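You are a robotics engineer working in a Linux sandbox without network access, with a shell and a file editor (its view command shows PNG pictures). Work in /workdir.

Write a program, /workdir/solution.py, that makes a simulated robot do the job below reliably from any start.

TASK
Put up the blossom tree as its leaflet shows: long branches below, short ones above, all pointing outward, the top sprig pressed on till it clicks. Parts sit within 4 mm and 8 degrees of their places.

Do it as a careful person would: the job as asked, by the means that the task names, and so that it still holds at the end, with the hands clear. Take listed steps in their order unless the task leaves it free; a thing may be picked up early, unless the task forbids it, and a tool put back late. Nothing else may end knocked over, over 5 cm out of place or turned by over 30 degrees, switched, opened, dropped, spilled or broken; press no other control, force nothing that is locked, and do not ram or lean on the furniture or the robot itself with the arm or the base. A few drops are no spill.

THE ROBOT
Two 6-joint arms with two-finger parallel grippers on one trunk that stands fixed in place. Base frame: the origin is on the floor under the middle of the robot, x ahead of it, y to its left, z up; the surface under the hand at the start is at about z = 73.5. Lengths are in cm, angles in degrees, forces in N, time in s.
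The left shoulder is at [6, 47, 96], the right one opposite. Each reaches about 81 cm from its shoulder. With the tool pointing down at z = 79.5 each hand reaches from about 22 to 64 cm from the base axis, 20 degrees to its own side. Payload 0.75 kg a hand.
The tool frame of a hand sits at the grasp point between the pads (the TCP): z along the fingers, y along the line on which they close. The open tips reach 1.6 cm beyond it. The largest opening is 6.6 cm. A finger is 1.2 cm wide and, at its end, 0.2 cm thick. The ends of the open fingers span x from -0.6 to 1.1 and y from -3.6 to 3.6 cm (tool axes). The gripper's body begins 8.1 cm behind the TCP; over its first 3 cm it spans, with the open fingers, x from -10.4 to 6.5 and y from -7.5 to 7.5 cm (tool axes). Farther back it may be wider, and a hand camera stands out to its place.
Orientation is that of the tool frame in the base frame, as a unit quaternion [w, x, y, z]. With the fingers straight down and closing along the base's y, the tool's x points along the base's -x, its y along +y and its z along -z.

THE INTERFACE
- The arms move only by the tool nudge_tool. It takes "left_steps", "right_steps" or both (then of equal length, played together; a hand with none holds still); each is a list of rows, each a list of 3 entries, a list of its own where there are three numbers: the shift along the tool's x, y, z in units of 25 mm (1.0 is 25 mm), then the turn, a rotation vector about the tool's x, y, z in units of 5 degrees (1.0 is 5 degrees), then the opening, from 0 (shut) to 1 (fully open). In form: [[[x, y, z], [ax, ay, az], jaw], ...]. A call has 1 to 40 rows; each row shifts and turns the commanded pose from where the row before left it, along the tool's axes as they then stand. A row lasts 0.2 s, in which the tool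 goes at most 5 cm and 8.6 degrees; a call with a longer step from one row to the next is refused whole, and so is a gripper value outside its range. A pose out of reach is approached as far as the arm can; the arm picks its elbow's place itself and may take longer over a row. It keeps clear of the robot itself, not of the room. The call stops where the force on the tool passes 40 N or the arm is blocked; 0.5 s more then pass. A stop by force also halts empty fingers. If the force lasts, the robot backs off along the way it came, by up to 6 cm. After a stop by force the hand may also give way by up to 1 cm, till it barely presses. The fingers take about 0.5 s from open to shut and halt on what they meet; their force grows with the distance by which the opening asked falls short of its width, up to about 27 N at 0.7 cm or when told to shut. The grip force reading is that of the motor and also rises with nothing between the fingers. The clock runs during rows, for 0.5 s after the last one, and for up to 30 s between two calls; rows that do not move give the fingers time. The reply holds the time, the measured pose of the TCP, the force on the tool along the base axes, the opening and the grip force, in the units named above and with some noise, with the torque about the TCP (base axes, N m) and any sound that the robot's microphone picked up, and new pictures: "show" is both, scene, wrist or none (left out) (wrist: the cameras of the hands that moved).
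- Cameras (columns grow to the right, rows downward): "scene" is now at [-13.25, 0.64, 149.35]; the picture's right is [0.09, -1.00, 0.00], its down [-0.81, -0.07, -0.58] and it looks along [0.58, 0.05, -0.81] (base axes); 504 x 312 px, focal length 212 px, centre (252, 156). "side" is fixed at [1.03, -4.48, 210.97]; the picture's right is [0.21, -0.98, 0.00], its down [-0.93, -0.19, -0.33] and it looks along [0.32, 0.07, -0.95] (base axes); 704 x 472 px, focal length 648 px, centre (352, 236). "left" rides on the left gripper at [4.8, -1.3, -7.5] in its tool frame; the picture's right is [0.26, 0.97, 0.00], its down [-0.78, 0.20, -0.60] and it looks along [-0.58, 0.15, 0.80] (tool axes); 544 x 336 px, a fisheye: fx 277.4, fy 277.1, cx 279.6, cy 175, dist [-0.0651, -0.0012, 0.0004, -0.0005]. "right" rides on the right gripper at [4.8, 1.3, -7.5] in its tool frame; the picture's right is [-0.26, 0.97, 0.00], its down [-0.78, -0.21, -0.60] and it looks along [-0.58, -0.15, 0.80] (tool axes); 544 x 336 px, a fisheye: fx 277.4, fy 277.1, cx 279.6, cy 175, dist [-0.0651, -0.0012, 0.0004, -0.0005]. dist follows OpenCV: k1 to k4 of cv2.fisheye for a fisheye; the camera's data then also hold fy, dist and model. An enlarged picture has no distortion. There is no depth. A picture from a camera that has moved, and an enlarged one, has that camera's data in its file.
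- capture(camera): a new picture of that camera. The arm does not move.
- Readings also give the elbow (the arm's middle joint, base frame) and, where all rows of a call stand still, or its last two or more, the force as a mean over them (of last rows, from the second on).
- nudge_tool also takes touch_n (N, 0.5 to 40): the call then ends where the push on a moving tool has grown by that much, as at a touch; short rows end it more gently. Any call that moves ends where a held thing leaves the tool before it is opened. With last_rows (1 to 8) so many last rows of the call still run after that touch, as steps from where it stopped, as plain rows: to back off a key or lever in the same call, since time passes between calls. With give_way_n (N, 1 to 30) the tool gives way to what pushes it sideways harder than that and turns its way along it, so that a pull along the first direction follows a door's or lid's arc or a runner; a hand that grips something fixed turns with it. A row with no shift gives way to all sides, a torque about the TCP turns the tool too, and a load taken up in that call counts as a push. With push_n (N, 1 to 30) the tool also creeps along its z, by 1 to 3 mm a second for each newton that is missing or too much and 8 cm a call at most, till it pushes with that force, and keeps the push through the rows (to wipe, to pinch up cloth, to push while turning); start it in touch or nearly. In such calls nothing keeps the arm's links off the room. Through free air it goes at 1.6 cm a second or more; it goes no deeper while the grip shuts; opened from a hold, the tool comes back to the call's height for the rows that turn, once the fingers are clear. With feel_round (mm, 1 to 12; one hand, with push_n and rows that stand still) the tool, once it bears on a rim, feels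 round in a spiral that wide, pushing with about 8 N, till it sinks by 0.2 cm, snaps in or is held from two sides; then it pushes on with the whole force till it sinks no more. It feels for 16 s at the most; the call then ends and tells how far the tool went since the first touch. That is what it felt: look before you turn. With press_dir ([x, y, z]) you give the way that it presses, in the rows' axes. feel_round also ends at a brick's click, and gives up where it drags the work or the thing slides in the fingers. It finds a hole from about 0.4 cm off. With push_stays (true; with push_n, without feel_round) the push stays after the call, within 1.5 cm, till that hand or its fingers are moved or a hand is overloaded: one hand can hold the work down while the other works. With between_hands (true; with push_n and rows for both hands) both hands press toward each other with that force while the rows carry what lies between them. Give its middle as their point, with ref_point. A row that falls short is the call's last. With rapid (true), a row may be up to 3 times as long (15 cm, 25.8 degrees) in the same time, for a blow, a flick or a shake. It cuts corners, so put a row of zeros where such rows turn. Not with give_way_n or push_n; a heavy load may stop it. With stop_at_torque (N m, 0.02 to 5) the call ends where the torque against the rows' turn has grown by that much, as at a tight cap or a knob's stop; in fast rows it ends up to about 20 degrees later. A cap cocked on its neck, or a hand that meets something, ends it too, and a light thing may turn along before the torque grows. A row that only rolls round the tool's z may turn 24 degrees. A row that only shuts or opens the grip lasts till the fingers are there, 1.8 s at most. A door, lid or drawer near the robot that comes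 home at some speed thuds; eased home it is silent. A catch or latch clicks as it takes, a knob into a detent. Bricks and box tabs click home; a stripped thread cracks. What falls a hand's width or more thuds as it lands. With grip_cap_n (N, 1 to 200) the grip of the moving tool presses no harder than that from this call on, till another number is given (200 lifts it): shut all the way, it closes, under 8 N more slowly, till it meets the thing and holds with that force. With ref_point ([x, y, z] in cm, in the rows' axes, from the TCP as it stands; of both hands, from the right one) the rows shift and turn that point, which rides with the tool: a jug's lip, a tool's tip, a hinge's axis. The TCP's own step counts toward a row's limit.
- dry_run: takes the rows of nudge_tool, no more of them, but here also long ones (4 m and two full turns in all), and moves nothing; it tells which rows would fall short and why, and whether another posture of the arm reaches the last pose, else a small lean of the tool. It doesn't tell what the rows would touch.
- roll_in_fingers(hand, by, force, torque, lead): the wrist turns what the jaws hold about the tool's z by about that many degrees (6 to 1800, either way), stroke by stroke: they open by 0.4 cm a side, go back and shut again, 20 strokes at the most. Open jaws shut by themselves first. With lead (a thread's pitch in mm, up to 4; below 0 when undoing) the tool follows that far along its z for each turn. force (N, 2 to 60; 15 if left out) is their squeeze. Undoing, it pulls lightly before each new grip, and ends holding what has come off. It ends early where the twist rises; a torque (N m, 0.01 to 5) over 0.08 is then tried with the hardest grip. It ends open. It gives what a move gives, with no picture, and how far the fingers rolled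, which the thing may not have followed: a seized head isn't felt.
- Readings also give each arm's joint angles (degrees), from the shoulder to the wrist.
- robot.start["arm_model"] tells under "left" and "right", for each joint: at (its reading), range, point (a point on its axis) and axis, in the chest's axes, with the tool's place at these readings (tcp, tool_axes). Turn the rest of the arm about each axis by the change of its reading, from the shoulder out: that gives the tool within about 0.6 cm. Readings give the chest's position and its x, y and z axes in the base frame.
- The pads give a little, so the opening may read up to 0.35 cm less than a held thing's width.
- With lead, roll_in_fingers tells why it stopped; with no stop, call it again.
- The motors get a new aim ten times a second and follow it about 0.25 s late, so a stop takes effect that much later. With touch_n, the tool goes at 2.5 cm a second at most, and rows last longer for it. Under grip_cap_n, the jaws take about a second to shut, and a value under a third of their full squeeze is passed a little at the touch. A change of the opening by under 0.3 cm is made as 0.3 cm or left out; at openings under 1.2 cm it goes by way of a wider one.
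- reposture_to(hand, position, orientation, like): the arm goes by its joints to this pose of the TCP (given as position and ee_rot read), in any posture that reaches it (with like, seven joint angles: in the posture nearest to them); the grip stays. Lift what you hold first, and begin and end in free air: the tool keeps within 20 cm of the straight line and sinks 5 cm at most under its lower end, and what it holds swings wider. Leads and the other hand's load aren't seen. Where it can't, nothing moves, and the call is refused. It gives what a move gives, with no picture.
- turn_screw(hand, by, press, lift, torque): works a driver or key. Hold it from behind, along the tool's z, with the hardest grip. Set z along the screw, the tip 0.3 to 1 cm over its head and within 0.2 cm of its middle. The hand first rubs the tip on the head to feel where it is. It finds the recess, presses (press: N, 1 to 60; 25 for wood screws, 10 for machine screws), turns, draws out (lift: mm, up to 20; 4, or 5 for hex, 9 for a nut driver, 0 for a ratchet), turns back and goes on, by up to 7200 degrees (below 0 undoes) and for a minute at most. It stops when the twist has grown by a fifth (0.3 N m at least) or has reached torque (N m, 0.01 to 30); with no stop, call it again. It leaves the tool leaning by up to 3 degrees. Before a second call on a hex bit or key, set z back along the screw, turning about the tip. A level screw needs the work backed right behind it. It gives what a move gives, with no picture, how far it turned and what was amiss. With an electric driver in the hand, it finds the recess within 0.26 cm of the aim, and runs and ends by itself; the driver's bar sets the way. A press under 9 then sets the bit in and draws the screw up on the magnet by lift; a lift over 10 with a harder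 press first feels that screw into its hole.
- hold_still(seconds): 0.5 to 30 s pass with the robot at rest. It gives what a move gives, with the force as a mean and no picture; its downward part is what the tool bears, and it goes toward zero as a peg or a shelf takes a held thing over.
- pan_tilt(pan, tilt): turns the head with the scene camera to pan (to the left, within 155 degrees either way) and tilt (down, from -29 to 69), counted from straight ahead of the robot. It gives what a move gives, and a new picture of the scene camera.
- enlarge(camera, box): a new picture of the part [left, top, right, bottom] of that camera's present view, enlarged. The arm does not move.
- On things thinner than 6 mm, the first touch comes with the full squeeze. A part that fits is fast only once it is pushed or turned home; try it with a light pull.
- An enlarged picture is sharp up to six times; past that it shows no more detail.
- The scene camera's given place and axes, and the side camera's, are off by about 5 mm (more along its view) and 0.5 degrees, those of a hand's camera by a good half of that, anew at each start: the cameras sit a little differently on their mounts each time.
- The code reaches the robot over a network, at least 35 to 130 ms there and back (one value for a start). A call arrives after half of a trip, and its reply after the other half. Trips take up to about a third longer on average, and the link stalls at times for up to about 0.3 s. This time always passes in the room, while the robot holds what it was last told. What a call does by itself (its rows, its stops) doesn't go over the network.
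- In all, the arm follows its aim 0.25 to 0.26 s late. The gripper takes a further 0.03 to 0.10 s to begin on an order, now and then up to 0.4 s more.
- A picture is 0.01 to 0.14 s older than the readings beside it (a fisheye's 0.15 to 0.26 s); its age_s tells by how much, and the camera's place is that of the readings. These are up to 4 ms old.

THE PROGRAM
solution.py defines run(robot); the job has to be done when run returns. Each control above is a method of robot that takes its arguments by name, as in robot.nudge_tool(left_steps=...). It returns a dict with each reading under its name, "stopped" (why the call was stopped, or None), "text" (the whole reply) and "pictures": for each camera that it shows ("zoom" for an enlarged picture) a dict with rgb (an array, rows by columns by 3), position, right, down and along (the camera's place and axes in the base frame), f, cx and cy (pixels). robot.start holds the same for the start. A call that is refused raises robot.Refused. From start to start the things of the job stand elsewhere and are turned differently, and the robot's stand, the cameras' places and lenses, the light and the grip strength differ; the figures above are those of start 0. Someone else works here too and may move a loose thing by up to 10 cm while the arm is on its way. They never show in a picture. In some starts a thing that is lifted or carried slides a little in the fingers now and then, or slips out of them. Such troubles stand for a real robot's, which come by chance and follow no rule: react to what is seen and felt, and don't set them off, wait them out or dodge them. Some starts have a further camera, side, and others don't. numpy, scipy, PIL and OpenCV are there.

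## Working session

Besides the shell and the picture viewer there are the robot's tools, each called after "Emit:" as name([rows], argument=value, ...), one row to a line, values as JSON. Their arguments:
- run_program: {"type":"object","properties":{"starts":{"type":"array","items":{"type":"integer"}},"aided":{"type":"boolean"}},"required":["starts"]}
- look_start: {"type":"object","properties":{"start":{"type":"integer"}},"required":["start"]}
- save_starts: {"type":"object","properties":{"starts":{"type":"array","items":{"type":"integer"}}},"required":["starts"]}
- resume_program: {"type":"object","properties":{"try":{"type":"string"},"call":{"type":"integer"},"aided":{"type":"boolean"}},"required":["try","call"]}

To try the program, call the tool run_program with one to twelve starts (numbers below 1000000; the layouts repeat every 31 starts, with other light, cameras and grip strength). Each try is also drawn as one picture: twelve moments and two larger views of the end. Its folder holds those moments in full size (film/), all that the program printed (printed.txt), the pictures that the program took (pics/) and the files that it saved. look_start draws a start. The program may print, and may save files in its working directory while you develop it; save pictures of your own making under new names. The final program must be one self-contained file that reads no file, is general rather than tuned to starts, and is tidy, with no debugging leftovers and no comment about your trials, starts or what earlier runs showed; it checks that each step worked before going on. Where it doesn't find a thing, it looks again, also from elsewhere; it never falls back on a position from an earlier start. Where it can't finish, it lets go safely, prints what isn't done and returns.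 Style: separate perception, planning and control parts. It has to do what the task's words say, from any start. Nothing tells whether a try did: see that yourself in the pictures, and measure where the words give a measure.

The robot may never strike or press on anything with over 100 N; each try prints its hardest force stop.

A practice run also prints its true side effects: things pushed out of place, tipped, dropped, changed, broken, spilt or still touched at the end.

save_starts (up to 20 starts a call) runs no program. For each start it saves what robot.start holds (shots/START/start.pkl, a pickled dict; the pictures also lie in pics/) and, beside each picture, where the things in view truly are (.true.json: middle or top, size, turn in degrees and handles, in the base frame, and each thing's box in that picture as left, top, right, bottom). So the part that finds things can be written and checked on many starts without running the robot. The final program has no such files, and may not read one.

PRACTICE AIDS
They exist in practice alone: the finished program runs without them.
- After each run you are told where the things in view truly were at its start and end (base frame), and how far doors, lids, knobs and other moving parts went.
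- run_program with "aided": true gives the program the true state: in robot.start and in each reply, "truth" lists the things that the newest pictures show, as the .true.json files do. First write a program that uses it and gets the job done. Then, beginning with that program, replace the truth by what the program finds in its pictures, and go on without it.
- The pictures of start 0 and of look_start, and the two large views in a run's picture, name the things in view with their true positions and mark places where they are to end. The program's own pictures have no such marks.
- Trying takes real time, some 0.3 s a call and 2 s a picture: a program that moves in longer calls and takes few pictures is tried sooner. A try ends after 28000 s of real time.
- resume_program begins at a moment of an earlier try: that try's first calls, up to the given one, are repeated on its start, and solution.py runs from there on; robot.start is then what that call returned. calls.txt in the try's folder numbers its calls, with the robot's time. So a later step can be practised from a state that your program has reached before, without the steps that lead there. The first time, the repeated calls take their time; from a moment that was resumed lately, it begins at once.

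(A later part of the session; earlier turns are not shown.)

Emit:
run_program(starts=[414,415,416,417,418,419,420,421,422,423,424,425])

```text
start 414: the program ran to its end; ended at 933 s after 542 calls; force stops 0; side effects: none; picture: runs/058_start414/film.png
truly, at the start (base frame, cm): blue glazed pot middle [54.2, -10.0, 77.1], turned -90.0 degrees; tree trunk middle [36.6, -4.0, 82.7], turned -67.0 degrees; long branch middle [34.7, 10.0, 78.8], turned 90.0 degrees; long branch middle [43.9, 10.0, 78.8], turned 90.0 degrees; long branch middle [53.1, 10.0, 78.8], turned 90.0 degrees; long branch middle [61.5, 10.4, 77.0], turned -96.0 degrees; short branch middle [32.6, -28.7, 76.4], turned -161.0 degrees; short branch middle [38.2, -23.9, 76.4], turned -16.0 degrees; short branch middle [56.7, -31.1, 76.4], turned 49.0 degrees; top sprig middle [63.9, -27.4, 75.5], turned 3.0 degrees; blossom tree work board middle [60.2, -10.0, 75.4], turned -90.0 degrees
truly, at the end (base frame, cm): blue glazed pot middle [54.2, -10.0, 77.1], turned -90.0 degrees; tree trunk middle [54.2, -9.9, 85.0], turned -1.0 degrees; long branch middle [46.9, -2.5, 86.4], turned 134.0 degrees; long branch middle [61.7, -2.7, 87.2], turned 44.0 degrees; long branch middle [61.5, -17.4, 86.6], turned -46.0 degrees; long branch middle [46.7, -17.2, 87.4], turned -136.0 degrees; short branch middle [60.2, -10.3, 91.5], turned -1.0 degrees; short branch middle [51.9, -15.4, 91.9], turned -111.0 degrees; short branch middle [52.5, -4.2, 92.3], turned 109.0 degrees; top sprig middle [54.2, -9.7, 95.8], turned 88.0 degrees
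truly, parts that move: red gift box front wall turns from 90 (shut) to 0 (open) degrees: 0 at the start, 0 to 0 on the way, 0 at the end; red gift box left front ear turns from 90 (shut) to 0 (open) degrees: -0 at the start, -0 to -0 on the way, -0 at the end; red gift box right front ear turns from 90 (shut) to 0 (open) degrees: -0 at the start, -0 to -0 on the way, -0 at the end
DONE
off 0.00/0.0 0.00/0.0 0.00/0.0 0.00/0.0 0.00/0.0 0.00/0.0 0.00/0.0 0.00/0.0 cpu 98 wall 1203

start 415: the program ran to its end; ended at 1406 s after 828 calls; force stops 0; side effects: none; picture: runs/058_start415/film.png
truly, at the start (base frame, cm): blue glazed pot middle [48.5, 0.8, 77.1], turned 91.0 degrees; tree trunk middle [32.8, -0.5, 82.7], turned 69.0 degrees; long branch middle [33.5, 32.6, 75.1], turned -149.0 degrees; long branch middle [39.7, 14.1, 78.8], turned 90.0 degrees; long branch middle [48.9, 14.2, 78.8], turned 90.0 degrees; long branch middle [58.1, 14.3, 78.8], turned 90.0 degrees; short branch middle [50.2, -19.5, 76.0], turned -46.0 degrees; short branch middle [44.0, -13.4, 76.4], turned 13.0 degrees; short branch middle [51.6, -39.9, 75.1], turned -55.0 degrees; top sprig middle [62.3, -17.1, 75.5], turned 93.0 degrees; blossom tree work board middle [56.2, -5.7, 75.4], turned -90.0 degrees
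truly, at the end (base frame, cm): blue glazed pot middle [47.7, -2.0, 77.1], turned 94.0 degrees; tree trunk middle [47.7, -2.0, 85.0], turned 4.0 degrees; long branch middle [55.6, -8.9, 86.6], turned -41.0 degrees; long branch middle [54.6, 5.8, 87.2], turned 49.0 degrees; long branch middle [39.8, 4.8, 86.4], turned 139.0 degrees; long branch middle [40.8, -9.9, 87.4], turned -131.0 degrees; short branch middle [45.5, 3.5, 92.3], turned 114.0 degrees; short branch middle [53.7, -1.9, 91.5], turned 4.0 degrees; short branch middle [45.7, -7.7, 91.9], turned -106.0 degrees; top sprig middle [59.1, -8.7, 75.5], turned 88.0 degrees
Setback: the left hand was held up on its way.
Setback: the sprig has moved.
Setback: no sprig can be got at.
Setback: no sprig can be got at.
Setback: no sprig can be got at.
Setback: no sprig can be got at.
Setback: no sprig can be got at.
Setback: no sprig can be got at.
Setback: no sprig can be got at.
Setback: no sprig can be got at.
Setback: no sprig can be got at.
Setback: no sprig can be got at.
Setback: no sprig can be got at.
Setback: no sprig can be got at.
Setback: no sprig can be got at.
Setback: no sprig can be got at.
Setback: no sprig can be got at.
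Setback: no sprig can be got at.
Setback: no sprig can be got at.
Setback: no sprig can be got at.
Setback: no sprig can be got at.
Setback: no sprig can be got at.
Setback: no sprig can be got at.
Setback: no sprig can be got at.
Setback: no sprig can be got at.
Setback: no sprig can be got at.
Setback: no sprig can be got at.
Setback: no sprig can be got at.
Setback: no sprig can be got at.
Setback: no sprig can be got at.
Giving up too many attempts
Not mounted: sprig
off 0.00/0.0 0.00/0.0 0.00/0.0 0.00/0.0 0.00/0.0 0.00/0.0 0.00/0.0 cpu 436 wall 1829

start 416: the program ran to its end; ended at 1181 s after 671 calls; force stops 0; side effects: none; picture: runs/058_start416/film.png
truly, at the start (base frame, cm): blue glazed pot middle [60.2, -7.2, 77.1], turned -3.0 degrees; tree trunk middle [41.0, -5.9, 82.7], turned -159.0 degrees; long branch middle [33.1, 19.9, 75.4], turned -119.0 degrees; long branch middle [42.4, 25.6, 75.3], turned 69.0 degrees; long branch middle [53.6, 7.1, 75.9], turned 97.0 degrees; long branch middle [63.9, 25.0, 75.8], turned 125.0 degrees; short branch middle [36.6, -24.6, 76.4], turned 86.0 degrees; short branch middle [43.8, -20.6, 78.7], turned -88.0 degrees; short branch middle [52.3, -20.4, 78.7], turned -88.0 degrees; top sprig middle [38.4, 5.0, 75.5], turned 92.0 degrees; blossom tree work board middle [59.9, -1.5, 75.4], turned -88.0 degrees
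truly, at the end (base frame, cm): blue glazed pot middle [52.5, -7.6, 77.1], turned -6.0 degrees; tree trunk middle [52.5, -7.6, 85.0], turned 83.0 degrees; long branch middle [59.0, -15.7, 87.4], turned -52.0 degrees; long branch middle [44.3, -14.1, 86.4], turned -142.0 degrees; long branch middle [60.6, -1.1, 86.6], turned 38.0 degrees; long branch middle [46.0, 0.5, 87.2], turned 128.0 degrees; short branch middle [57.7, -10.5, 91.9], turned -27.0 degrees; short branch middle [53.4, -1.7, 91.5], turned 83.0 degrees; short branch middle [46.6, -8.7, 92.3], turned -167.0 degrees; top sprig middle [52.7, -7.4, 95.8], turned 43.0 degrees
truly, parts that move: red gift box right front ear turns from 90 (shut) to 0 (open) degrees: -0 at the start, -0 to -0 on the way, -0 at the end; red gift box front wall turns from 90 (shut) to 0 (open) degrees: 0 at the start, 0 to 0 on the way, 0 at the end; red gift box left front ear turns from 90 (shut) to 0 (open) degrees: -0 at the start, -0 to -0 on the way, -0 at the end
DONE
off 0.00/0.0 0.00/0.0 0.00/0.0 0.00/0.0 0.00/0.0 0.00/0.0 0.00/0.0 0.00/0.0 cpu 158 wall 1449

start 417: the program ran to its end; ended at 779 s after 470 calls; force stops 0; side effects: none; picture: runs/058_start417/film.png
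truly, at the start (base frame, cm): blue glazed pot middle [50.6, 6.5, 77.1], turned 75.0 degrees; tree trunk middle [34.1, -3.3, 82.7], turned -8.0 degrees; long branch middle [30.9, 21.5, 76.5], turned 77.0 degrees; long branch middle [40.4, 23.7, 78.8], turned 88.0 degrees; long branch middle [49.6, 23.4, 78.8], turned 88.0 degrees; long branch middle [60.6, 30.3, 75.4], turned 41.0 degrees; short branch middle [33.8, -19.2, 76.4], turned 125.0 degrees; short branch middle [39.2, 8.4, 76.4], turned 115.0 degrees; short branch middle [50.2, -36.5, 75.0], turned 17.0 degrees; top sprig middle [52.1, -14.7, 75.5], turned -37.0 degrees; blossom tree work board middle [56.0, 3.2, 75.4], turned -92.0 degrees
truly, at the end (base frame, cm): blue glazed pot middle [50.6, 6.5, 77.1], turned 75.0 degrees; tree trunk middle [50.6, 6.5, 85.0], turned 77.0 degrees; long branch middle [56.1, -2.3, 87.4], turned -58.0 degrees; long branch middle [59.4, 12.1, 86.6], turned 32.0 degrees; long branch middle [45.1, 15.4, 87.2], turned 122.0 degrees; long branch middle [41.8, 1.0, 86.4], turned -148.0 degrees; short branch middle [55.5, 3.1, 91.9], turned -33.0 degrees; short branch middle [52.2, 12.3, 91.5], turned 77.0 degrees; short branch middle [44.7, 6.1, 92.3], turned -173.0 degrees; top sprig middle [50.3, 6.5, 95.8], turned 176.0 degrees
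DONE
off 0.00/0.0 0.00/0.0 0.00/0.0 0.00/0.0 0.00/0.0 0.00/0.0 0.00/0.0 0.00/0.0 cpu 97 wall 1033

start 418: the program ran to its end; ended at 1029 s after 569 calls; force stops 0; side effects: none; picture: runs/058_start418/film.png
truly, at the start (base frame, cm): blue glazed pot middle [53.8, -0.9, 77.1], turned -90.0 degrees; tree trunk middle [40.6, -6.4, 82.7], turned -4.0 degrees; long branch middle [34.4, 19.0, 78.8], turned 90.0 degrees; long branch middle [43.6, 19.0, 78.8], turned 90.0 degrees; long branch middle [52.8, 19.0, 78.8], turned 90.0 degrees; long branch middle [67.1, 32.6, 75.1], turned -56.0 degrees; short branch middle [50.0, -33.4, 74.9], turned 168.0 degrees; short branch middle [41.4, -34.3, 75.5], turned 100.0 degrees; short branch middle [31.4, -0.3, 75.9], turned 131.0 degrees; top sprig middle [60.3, -12.9, 75.5], turned 79.0 degrees; blossom tree work board middle [59.8, -1.0, 75.4], turned -90.0 degrees
truly, at the end (base frame, cm): blue glazed pot middle [49.0, 2.1, 77.1], turned -79.0 degrees; tree trunk middle [49.0, 2.1, 85.0], turned 11.0 degrees; long branch middle [54.7, 10.8, 87.2], turned 56.0 degrees; long branch middle [43.3, -6.6, 87.4], turned -124.0 degrees; long branch middle [40.3, 7.8, 86.4], turned 146.0 degrees; long branch middle [57.7, -3.7, 86.6], turned -34.0 degrees; short branch middle [46.1, 7.3, 92.3], turned 121.0 degrees; short branch middle [54.9, 3.0, 91.5], turned 11.0 degrees; short branch middle [47.9, -3.8, 91.9], turned -99.0 degrees; top sprig middle [48.9, 2.3, 95.8], turned 97.0 degrees
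truly, parts that move: red gift box right front ear turns from 90 (shut) to 0 (open) degrees: -0 at the start, -0 to -0 on the way, -0 at the end; red gift box front wall turns from 90 (shut) to 0 (open) degrees: 0 at the start, 0 to 0 on the way, 0 at the end; red gift box left front ear turns from 90 (shut) to 0 (open) degrees: -0 at the start, -0 to -0 on the way, -0 at the end
DONE
off 0.00/0.0 0.00/0.0 0.00/0.0 0.00/0.0 0.00/0.0 0.00/0.0 0.00/0.0 0.00/0.0 cpu 169 wall 1338

start 419: the program ran to its end; ended at 943 s after 549 calls; force stops 0; side effects: none; picture: runs/058_start419/film.png
truly, at the start (base frame, cm): blue glazed pot middle [61.3, -14.6, 77.1], turned -23.0 degrees; tree trunk middle [40.4, -10.2, 82.7], turned 11.0 degrees; long branch middle [36.0, 16.6, 78.8], turned 88.0 degrees; long branch middle [46.0, 20.8, 75.6], turned 103.0 degrees; long branch middle [54.4, 16.0, 78.8], turned 88.0 degrees; long branch middle [54.8, 27.9, 75.1], turned -36.0 degrees; short branch middle [32.6, -30.0, 76.3], turned -29.0 degrees; short branch middle [52.8, 1.7, 76.4], turned 86.0 degrees; short branch middle [36.7, 1.3, 76.4], turned 38.0 degrees; top sprig middle [50.9, -32.1, 75.2], turned -26.0 degrees; blossom tree work board middle [60.9, -4.1, 75.4], turned -92.0 degrees
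truly, at the end (base frame, cm): blue glazed pot middle [51.5, -8.9, 77.1], turned -23.0 degrees; tree trunk middle [51.5, -8.9, 85.0], turned -21.0 degrees; long branch middle [47.3, 0.6, 86.4], turned 114.0 degrees; long branch middle [61.0, -4.7, 87.2], turned 24.0 degrees; long branch middle [55.7, -18.5, 86.6], turned -66.0 degrees; long branch middle [41.9, -13.1, 87.4], turned -156.0 degrees; short branch middle [47.4, -13.2, 91.9], turned -131.0 degrees; short branch middle [51.8, -3.0, 92.3], turned 89.0 degrees; short branch middle [56.9, -11.3, 91.5], turned -21.0 degrees; top sprig middle [51.6, -8.7, 95.8], turned 50.0 degrees
truly, parts that move: red gift box left front ear turns from 90 (shut) to 0 (open) degrees: -0 at the start, -0 to -0 on the way, -0 at the end; red gift box left outer wall turns from 90 (shut) to 0 (open) degrees: 0 at the start, 0 to 0 on the way, 0 at the end; red gift box front wall turns from 90 (shut) to 0 (open) degrees: 0 at the start, 0 to 0 on the way, 0 at the end; red gift box left wall top turns from 90 (shut) to 0 (open) degrees: -0 at the start, -0 to -0 on the way, -0 at the end; red gift box lid turns from 90 (shut) to 0 (open) degrees: -0 at the start, -0 to -0 on the way, -0 at the end; red gift box back wall turns from 90 (shut) to 0 (open) degrees: -0 at the start, -0 to -0 on the way, -0 at the end; red gift box left back ear turns from 90 (shut) to 0 (open) degrees: 0 at the start, 0 to 0 on the way, 0 at the end; red gift box right front ear turns from 90 (shut) to 0 (open) degrees: -0 at the start, -0 to -0 on the way, -0 at the end
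Setback: the right arm stopped: stopped in row 3 (right hand): the held thing left the tool; the commanded pose is now the measured one.
DONE
off 0.00/0.0 0.00/0.0 0.00/0.0 0.00/0.0 0.00/0.0 0.00/0.0 0.00/0.0 0.00/0.0 cpu 118 wall 1215

start 420: the program ran to its end; ended at 838 s after 492 calls; force stops 0; side effects: none; picture: runs/058_start420/film.png
truly, at the start (base frame, cm): blue glazed pot middle [53.7, -4.5, 77.1], turned -105.0 degrees; tree trunk middle [35.6, -7.5, 82.7], turned -13.0 degrees; long branch middle [33.0, 24.6, 75.3], turned 77.0 degrees; long branch middle [35.8, 6.6, 76.0], turned 169.0 degrees; long branch middle [46.6, 25.6, 75.3], turned 103.0 degrees; long branch middle [61.1, 18.3, 78.8], turned 92.0 degrees; short branch middle [42.1, -33.7, 75.5], turned -9.0 degrees; short branch middle [52.3, -27.0, 75.9], turned -117.0 degrees; short branch middle [52.7, -22.4, 76.0], turned 147.0 degrees; top sprig middle [47.1, 7.6, 75.5], turned -99.0 degrees; blossom tree work board middle [59.9, -1.7, 75.4], turned -88.0 degrees
truly, at the end (base frame, cm): blue glazed pot middle [53.7, -4.5, 77.1], turned -105.0 degrees; tree trunk middle [53.7, -4.5, 85.0], turned -14.0 degrees; long branch middle [48.3, 4.3, 86.4], turned 121.0 degrees; long branch middle [59.1, -13.4, 86.6], turned -59.0 degrees; long branch middle [44.8, -10.0, 87.4], turned -149.0 degrees; long branch middle [62.6, 0.9, 87.2], turned 31.0 degrees; short branch middle [59.4, -6.2, 91.5], turned -14.0 degrees; short branch middle [53.2, 1.4, 92.3], turned 96.0 degrees; short branch middle [50.2, -9.4, 91.9], turned -124.0 degrees; top sprig middle [53.7, -4.3, 95.8], turned 85.0 degrees
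truly, parts that move: red gift box front wall turns from 90 (shut) to 0 (open) degrees: 0 at the start, 0 to 0 on the way, 0 at the end; red gift box right front ear turns from 90 (shut) to 0 (open) degrees: -0 at the start, -0 to -0 on the way, -0 at the end; red gift box left front ear turns from 90 (shut) to 0 (open) degrees: -0 at the start, -0 to -0 on the way, -0 at the end
Setback: the short has moved.
DONE
off 0.00/0.0 0.00/0.0 0.00/0.0 0.00/0.0 0.00/0.0 0.00/0.0 0.00/0.0 0.00/0.0 cpu 101 wall 1098

start 421: the program ran to its end; ended at 828 s after 507 calls; force stops 0; side effects: none; picture: runs/058_start421/film.png
truly, at the start (base frame, cm): blue glazed pot middle [49.7, -7.2, 77.1], turned 30.0 degrees; tree trunk middle [31.5, -5.2, 82.9], turned -89.0 degrees; long branch middle [29.0, 6.9, 76.6], turned -88.0 degrees; long branch middle [38.4, 14.8, 78.8], turned 91.0 degrees; long branch middle [47.6, 15.0, 78.8], turned 91.0 degrees; long branch middle [59.5, 22.7, 75.4], turned 180.0 degrees; short branch middle [28.3, -12.6, 76.4], turned -158.0 degrees; short branch middle [30.1, -33.6, 75.5], turned 59.0 degrees; short branch middle [49.3, -29.6, 76.4], turned -127.0 degrees; top sprig middle [42.0, -27.9, 75.5], turned -23.0 degrees; blossom tree work board middle [55.0, -4.9, 75.4], turned -89.0 degrees; blossom tree leaflet middle [74.9, -4.6, 87.7], turned -89.0 degrees
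truly, at the end (base frame, cm): blue glazed pot middle [49.7, -7.2, 77.1], turned 30.0 degrees; tree trunk middle [49.7, -7.2, 85.0], turned 28.0 degrees; long branch middle [59.7, -10.2, 86.6], turned -17.0 degrees; long branch middle [46.8, -17.2, 87.4], turned -107.0 degrees; long branch middle [39.8, -4.2, 86.4], turned 163.0 degrees; long branch middle [52.7, 2.8, 87.2], turned 73.0 degrees; short branch middle [45.5, -3.1, 92.3], turned 138.0 degrees; short branch middle [50.4, -13.2, 91.9], turned -82.0 degrees; short branch middle [55.1, -4.6, 91.5], turned 28.0 degrees; top sprig middle [49.6, -7.0, 95.8], turned 122.0 degrees
Setback: the fingers missed the sprig.
DONE
off 0.00/0.0 0.00/0.0 0.00/0.0 0.00/0.0 0.00/0.0 0.00/0.0 0.00/0.0 0.00/0.0 cpu 108 wall 1085

start 422: the program ran to its end; ended at 1177 s after 703 calls; force stops 0; side effects: none; picture: runs/058_start422/film.png
truly, at the start (base frame, cm): blue glazed pot middle [63.9, -15.2, 77.1], turned 75.0 degrees; tree trunk middle [53.0, 1.5, 78.8], turned -65.0 degrees; long branch middle [35.5, 18.1, 75.4], turned 116.0 degrees; long branch middle [43.3, 19.0, 75.4], turned 44.0 degrees; long branch middle [54.8, 12.0, 78.8], turned 92.0 degrees; long branch middle [64.0, 12.3, 78.8], turned 92.0 degrees; short branch middle [36.2, -29.0, 76.0], turned 128.0 degrees; short branch middle [50.0, -29.5, 76.4], turned 108.0 degrees; short branch middle [58.0, -33.7, 76.3], turned -100.0 degrees; top sprig middle [47.8, -18.7, 75.5], turned -148.0 degrees; blossom tree work board middle [62.4, -7.7, 75.4], turned -88.0 degrees
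truly, at the end (base frame, cm): blue glazed pot middle [53.0, -15.8, 77.1], turned 90.0 degrees; tree trunk middle [53.0, -15.8, 85.0], turned 2.0 degrees; long branch middle [60.7, -22.8, 86.6], turned -43.0 degrees; long branch middle [60.0, -8.1, 87.2], turned 47.0 degrees; long branch middle [45.3, -8.7, 86.4], turned 137.0 degrees; long branch middle [46.0, -23.4, 87.4], turned -133.0 degrees; short branch middle [51.0, -21.4, 91.9], turned -108.0 degrees; short branch middle [50.9, -10.2, 92.3], turned 112.0 degrees; short branch middle [59.0, -15.7, 91.5], turned 2.0 degrees; top sprig middle [52.9, -15.5, 95.8], turned 96.0 degrees
truly, parts that move: red gift box right front ear turns from 90 (shut) to 0 (open) degrees: -0 at the start, -0 to -0 on the way, -0 at the end; red gift box front wall turns from 90 (shut) to 0 (open) degrees: 0 at the start, 0 to 0 on the way, 0 at the end; red gift box left front ear turns from 90 (shut) to 0 (open) degrees: -0 at the start, -0 to -0 on the way, -0 at the end
Setback: the trunk is not where it was.
DONE
off 0.00/0.0 0.00/0.0 0.00/0.0 0.00/0.0 0.00/0.0 0.00/0.0 0.00/0.0 0.00/0.0 cpu 149 wall 1490

start 423: the program ran to its end; ended at 986 s after 634 calls; force stops 0; side effects: none; picture: runs/058_start423/film.png
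truly, at the start (base frame, cm): blue glazed pot middle [49.2, 0.1, 77.1], turned -93.0 degrees; tree trunk middle [31.7, 1.0, 82.9], turned -93.0 degrees; long branch middle [30.7, 21.0, 78.8], turned 87.0 degrees; long branch middle [39.9, 20.5, 78.8], turned 87.0 degrees; long branch middle [49.1, 20.0, 78.8], turned 87.0 degrees; long branch middle [62.9, 30.8, 75.1], turned -48.0 degrees; short branch middle [36.4, -23.0, 76.4], turned 174.0 degrees; short branch middle [37.9, -7.9, 76.4], turned 176.0 degrees; short branch middle [49.7, -20.3, 76.4], turned -87.0 degrees; top sprig middle [59.9, -8.5, 75.5], turned -52.0 degrees; blossom tree work board middle [55.2, -0.2, 75.4], turned -93.0 degrees; blossom tree leaflet middle [75.0, -1.3, 87.7], turned -93.0 degrees
truly, at the end (base frame, cm): blue glazed pot middle [49.2, 0.1, 77.1], turned -93.0 degrees; tree trunk middle [49.2, 0.1, 85.0], turned -3.0 degrees; long branch middle [57.0, 7.1, 87.2], turned 42.0 degrees; long branch middle [42.2, 7.8, 86.4], turned 132.0 degrees; long branch middle [41.5, -6.9, 87.4], turned -138.0 degrees; long branch middle [56.2, -7.7, 86.6], turned -48.0 degrees; short branch middle [46.7, -5.3, 91.9], turned -113.0 degrees; short branch middle [55.2, -0.5, 91.5], turned -3.0 degrees; short branch middle [47.7, 5.8, 92.3], turned 107.0 degrees; top sprig middle [49.3, 0.3, 95.8], turned 80.0 degrees
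Setback: the left arm stopped: stopped in row 13 (left hand): the held thing left the tool; the commanded pose is now the measured one.
Setback: the sprig does not go in.
DONE
off 0.00/0.0 0.00/0.0 0.00/0.0 0.00/0.0 0.00/0.0 0.00/0.0 0.00/0.0 0.00/0.0 cpu 134 wall 1337

start 424: the program ran to its end; ended at 799 s after 473 calls; force stops 0; side effects: none; picture: runs/058_start424/film.png
truly, at the start (base frame, cm): blue glazed pot middle [50.7, -6.3, 77.1], turned 26.0 degrees; tree trunk middle [33.6, 1.7, 82.7], turned 164.0 degrees; long branch middle [30.5, 16.6, 78.8], turned 90.0 degrees; long branch middle [39.7, 16.5, 78.8], turned 90.0 degrees; long branch middle [48.9, 16.5, 78.8], turned 90.0 degrees; long branch middle [62.0, 12.9, 75.9], turned 102.0 degrees; short branch middle [36.3, -14.7, 76.4], turned 47.0 degrees; short branch middle [21.5, -35.0, 75.1], turned -129.0 degrees; short branch middle [39.4, -24.0, 76.4], turned -153.0 degrees; top sprig middle [55.3, -22.4, 75.5], turned 89.0 degrees; blossom tree work board middle [55.9, -3.5, 75.4], turned -90.0 degrees
truly, at the end (base frame, cm): blue glazed pot middle [50.7, -6.3, 77.1], turned 26.0 degrees; tree trunk middle [50.7, -6.3, 85.0], turned 27.0 degrees; long branch middle [47.5, -16.2, 87.4], turned -108.0 degrees; long branch middle [60.6, -9.5, 86.6], turned -18.0 degrees; long branch middle [40.7, -3.1, 86.4], turned 162.0 degrees; long branch middle [53.9, 3.7, 87.2], turned 72.0 degrees; short branch middle [46.4, -2.1, 92.3], turned 137.0 degrees; short branch middle [51.2, -12.2, 91.9], turned -83.0 degrees; short branch middle [56.1, -3.7, 91.5], turned 27.0 degrees; top sprig middle [50.5, -6.0, 95.8], turned 116.0 degrees
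DONE
off 0.00/0.0 0.00/0.0 0.00/0.0 0.00/0.0 0.00/0.0 0.00/0.0 0.00/0.0 0.00/0.0 cpu 94 wall 1017

start 425: the program ran to its end; ended at 920 s after 557 calls; force stops 0; side effects: none; picture: runs/058_start425/film.png
truly, at the start (base frame, cm): blue glazed pot middle [48.0, 3.1, 77.1], turned 58.0 degrees; tree trunk middle [31.5, 17.0, 78.8], turned 2.0 degrees; long branch middle [33.3, 27.6, 75.4], turned 124.0 degrees; long branch middle [40.4, 21.4, 78.8], turned 92.0 degrees; long branch middle [49.6, 21.7, 78.8], turned 92.0 degrees; long branch middle [60.3, 29.6, 75.3], turned 80.0 degrees; short branch middle [60.0, -15.2, 76.4], turned 161.0 degrees; short branch middle [26.1, -8.1, 75.3], turned -172.0 degrees; short branch middle [41.0, -10.8, 75.8], turned 42.0 degrees; top sprig middle [51.2, -25.1, 75.5], turned -48.0 degrees; blossom tree work board middle [57.4, 2.0, 75.4], turned -88.0 degrees
truly, at the end (base frame, cm): blue glazed pot middle [48.0, 3.1, 77.1], turned 58.0 degrees; tree trunk middle [48.0, 3.1, 85.0], turned -124.0 degrees; long branch middle [58.2, 5.2, 86.4], turned 11.0 degrees; long branch middle [50.1, -7.1, 87.2], turned -79.0 degrees; long branch middle [46.0, 13.4, 87.4], turned 101.0 degrees; long branch middle [37.8, 1.1, 86.6], turned -169.0 degrees; short branch middle [44.5, -1.7, 91.5], turned -124.0 degrees; short branch middle [53.8, 1.5, 92.3], turned -14.0 degrees; short branch middle [44.6, 8.1, 91.9], turned 126.0 degrees; top sprig middle [48.0, 3.4, 95.8], turned 94.0 degrees
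Setback: the left arm can't reach that far.
DONE
off 0.00/0.0 0.00/0.0 0.00/0.0 0.00/0.0 0.00/0.0 0.00/0.0 0.00/0.0 0.00/0.0 cpu 102 wall 1193
```

```bash
cd /workdir && grep -n -E "step|SETBACK|parts|slide_tree|poke|endangered|pick_up|lay_down" runs/058_start415/log.txt | cut -c1-200 | head -90
```

```text
6:[14 10s]  parts lo[33 33]/53? sh[ 44 -13]/127? sh[ 52 -39]/87? lo[58 15]/3? lo[41 14]/21? sh[ 50 -19]/88? sp[ 62 -17]/94? lo[49 15]/4? sure 0 of 8
7:[14 10s] ---- step trunk cpu 9
21:[40 87s]  parts sh[ 52 -40]/88 sure 1 of 8
23:[44 94s]  parts sh[ 44 -13]/127? sh[ 51 -19]/88 sure 2 of 8
25:[48 106s]  parts sp[ 63 -17]/92 sure 3 of 8
27:[52 115s]  parts sh[ 44 -13]/127 sure 4 of 9
29:[56 125s]  parts  sure 4 of 8
33:[64 141s]  parts lo[49 15]/4? lo[40 14]/2 sure 5 of 8
35:[68 152s]  parts lo[58 15]/3? lo[49 14]/2 sure 6 of 8
37:[72 161s]  parts lo[58 14]/2 sure 7 of 8
39:[76 172s]  parts lo[34 33]/53 sure 8 of 8
41:[76 172s] pick_up trunk right site0 cost 0.2
48:[84 193s]  slide pick_up [-0.45 -0.07  0.43] 0.6d F [0.0, 0.3, -5.5]
51:[86 193s] ---- step trunk cpu 45
69:[109 220s] ---- step long cpu 47
70:[109 220s] endangered [('long', array([49., 14., 79.])), ('long', array([58., 14., 79.])), ('long', array([40., 14., 79.]))]
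71:[109 220s] pick_up long left site0 cost 26.7
81:[120 245s]   SETBACK the left hand was held up on its way
90:[135 259s]  parts lo[59 14]/2? sure 7 of 8
91:[135 259s] ---- step long cpu 52
93:[139 275s]  parts lo[58 14]/3 sure 8 of 8
94:[139 275s] endangered [('long', array([49., 14., 79.])), ('long', array([58., 14., 79.])), ('long', array([40., 14., 79.]))]
95:[139 275s] pick_up long left site0 cost 26.7
106:[154 304s] lay_down long
110:[161 324s] ---- step long cpu 65
113:[166 333s]  parts lo[35  2]/53 sure 8 of 8
114:[166 333s] endangered [('long', array([49., 14., 79.])), ('long', array([40., 14., 79.]))]
115:[166 333s] pick_up long left site0 cost 24.3
126:[181 362s] lay_down long
130:[189 384s] ---- step long cpu 73
132:[193 390s]  parts lo[36 13]/53 sure 8 of 8
133:[193 390s] endangered [('long', array([49., 14., 79.]))]
135:[193 390s] pick_up long left site2 cost 2.8
146:[208 441s] ---- step long cpu 79
165:[231 475s] ---- step long cpu 82
167:[231 475s] pick_up long left site2 cost 1.4
176:[241 491s] ---- step long cpu 84
195:[269 535s] ---- step long cpu 86
197:[269 535s] pick_up long left site0 cost 4.9
206:[279 554s] ---- step long cpu 87
220:[296 586s] ---- step long cpu 88
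238:[320 615s] ---- step long cpu 90
240:[320 615s] pick_up long left site2 cost 8.1
249:[330 635s] ---- step long cpu 92
262:[345 657s] ---- step long cpu 92
275:[361 686s] ---- step long cpu 93
293:[386 723s] ---- step short cpu 95
295:[386 723s] pick_up short right site2 cost 3.6
304:[396 742s] ---- step short cpu 98
324:[423 788s] ---- step short cpu 102
326:[423 788s] pick_up short right site1 cost 5.4
335:[434 811s] ---- step short cpu 103
347:[450 843s] ---- step short cpu 104
370:[473 882s] ---- step short cpu 106
372:[473 882s] pick_up short right site-1R cost 28.0
381:[483 902s] ---- step short cpu 107
393:[498 929s] ---- step short cpu 108
413:[522 964s] ---- step sprig cpu 110
415:[522 964s] pick_up sprig right site0 cost 24.9
419:[525 979s]  SETBACK the sprig has moved
428:[538 997s]  parts sp[59 -9]/93? sure 0 of 1
429:[538 997s] ---- step sprig cpu 119
431:[542 1008s]  parts sp[60 -9]/92 sure 1 of 1
432:[542 1008s] slide_tree trunk right site0 cost 18.3 
439:[550 1031s]  slide slide_tree [ 0.72 -1.75  0.24] 1.5d F [8.5, 13.4, 0.6]
440:[551 1034s]  slide slide_tree [ 0.88 -2.62  0.37] 2.4d F [-6.7, 1.6, 0.7]
443:[556 1040s] ---- step sprig cpu 127
445:[556 1040s] SETBACK no sprig can be got at
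454:[568 1060s]  parts  sure 1 of 1
455:[568 1060s] ---- step sprig cpu 140
457:[568 1060s] SETBACK no sprig can be got at
466:[578 1075s]  parts  sure 1 of 1
467:[578 1075s] ---- step sprig cpu 152
469:[578 1075s] SETBACK no sprig can be got at
478:[588 1088s]  parts  sure 1 of 1
479:[588 1088s] ---- step sprig cpu 164
481:[588 1088s] SETBACK no sprig can be got at
490:[598 1102s]  parts  sure 1 of 1
491:[598 1102s] ---- step sprig cpu 175
493:[598 1102s] SETBACK no sprig can be got at
502:[608 1114s]  parts  sure 1 of 1
503:[608 1114s] ---- step sprig cpu 185
505:[608 1114s] SETBACK no sprig can be got at
514:[618 1127s]  parts  sure 1 of 1
515:[618 1127s] ---- step sprig cpu 195
517:[618 1127s] SETBACK no sprig can be got at
526:[628 1139s]  parts  sure 1 of 1
527:[628 1139s] ---- step sprig cpu 205
529:[628 1139s] SETBACK no sprig can be got at
538:[638 1152s]  parts  sure 1 of 1
```

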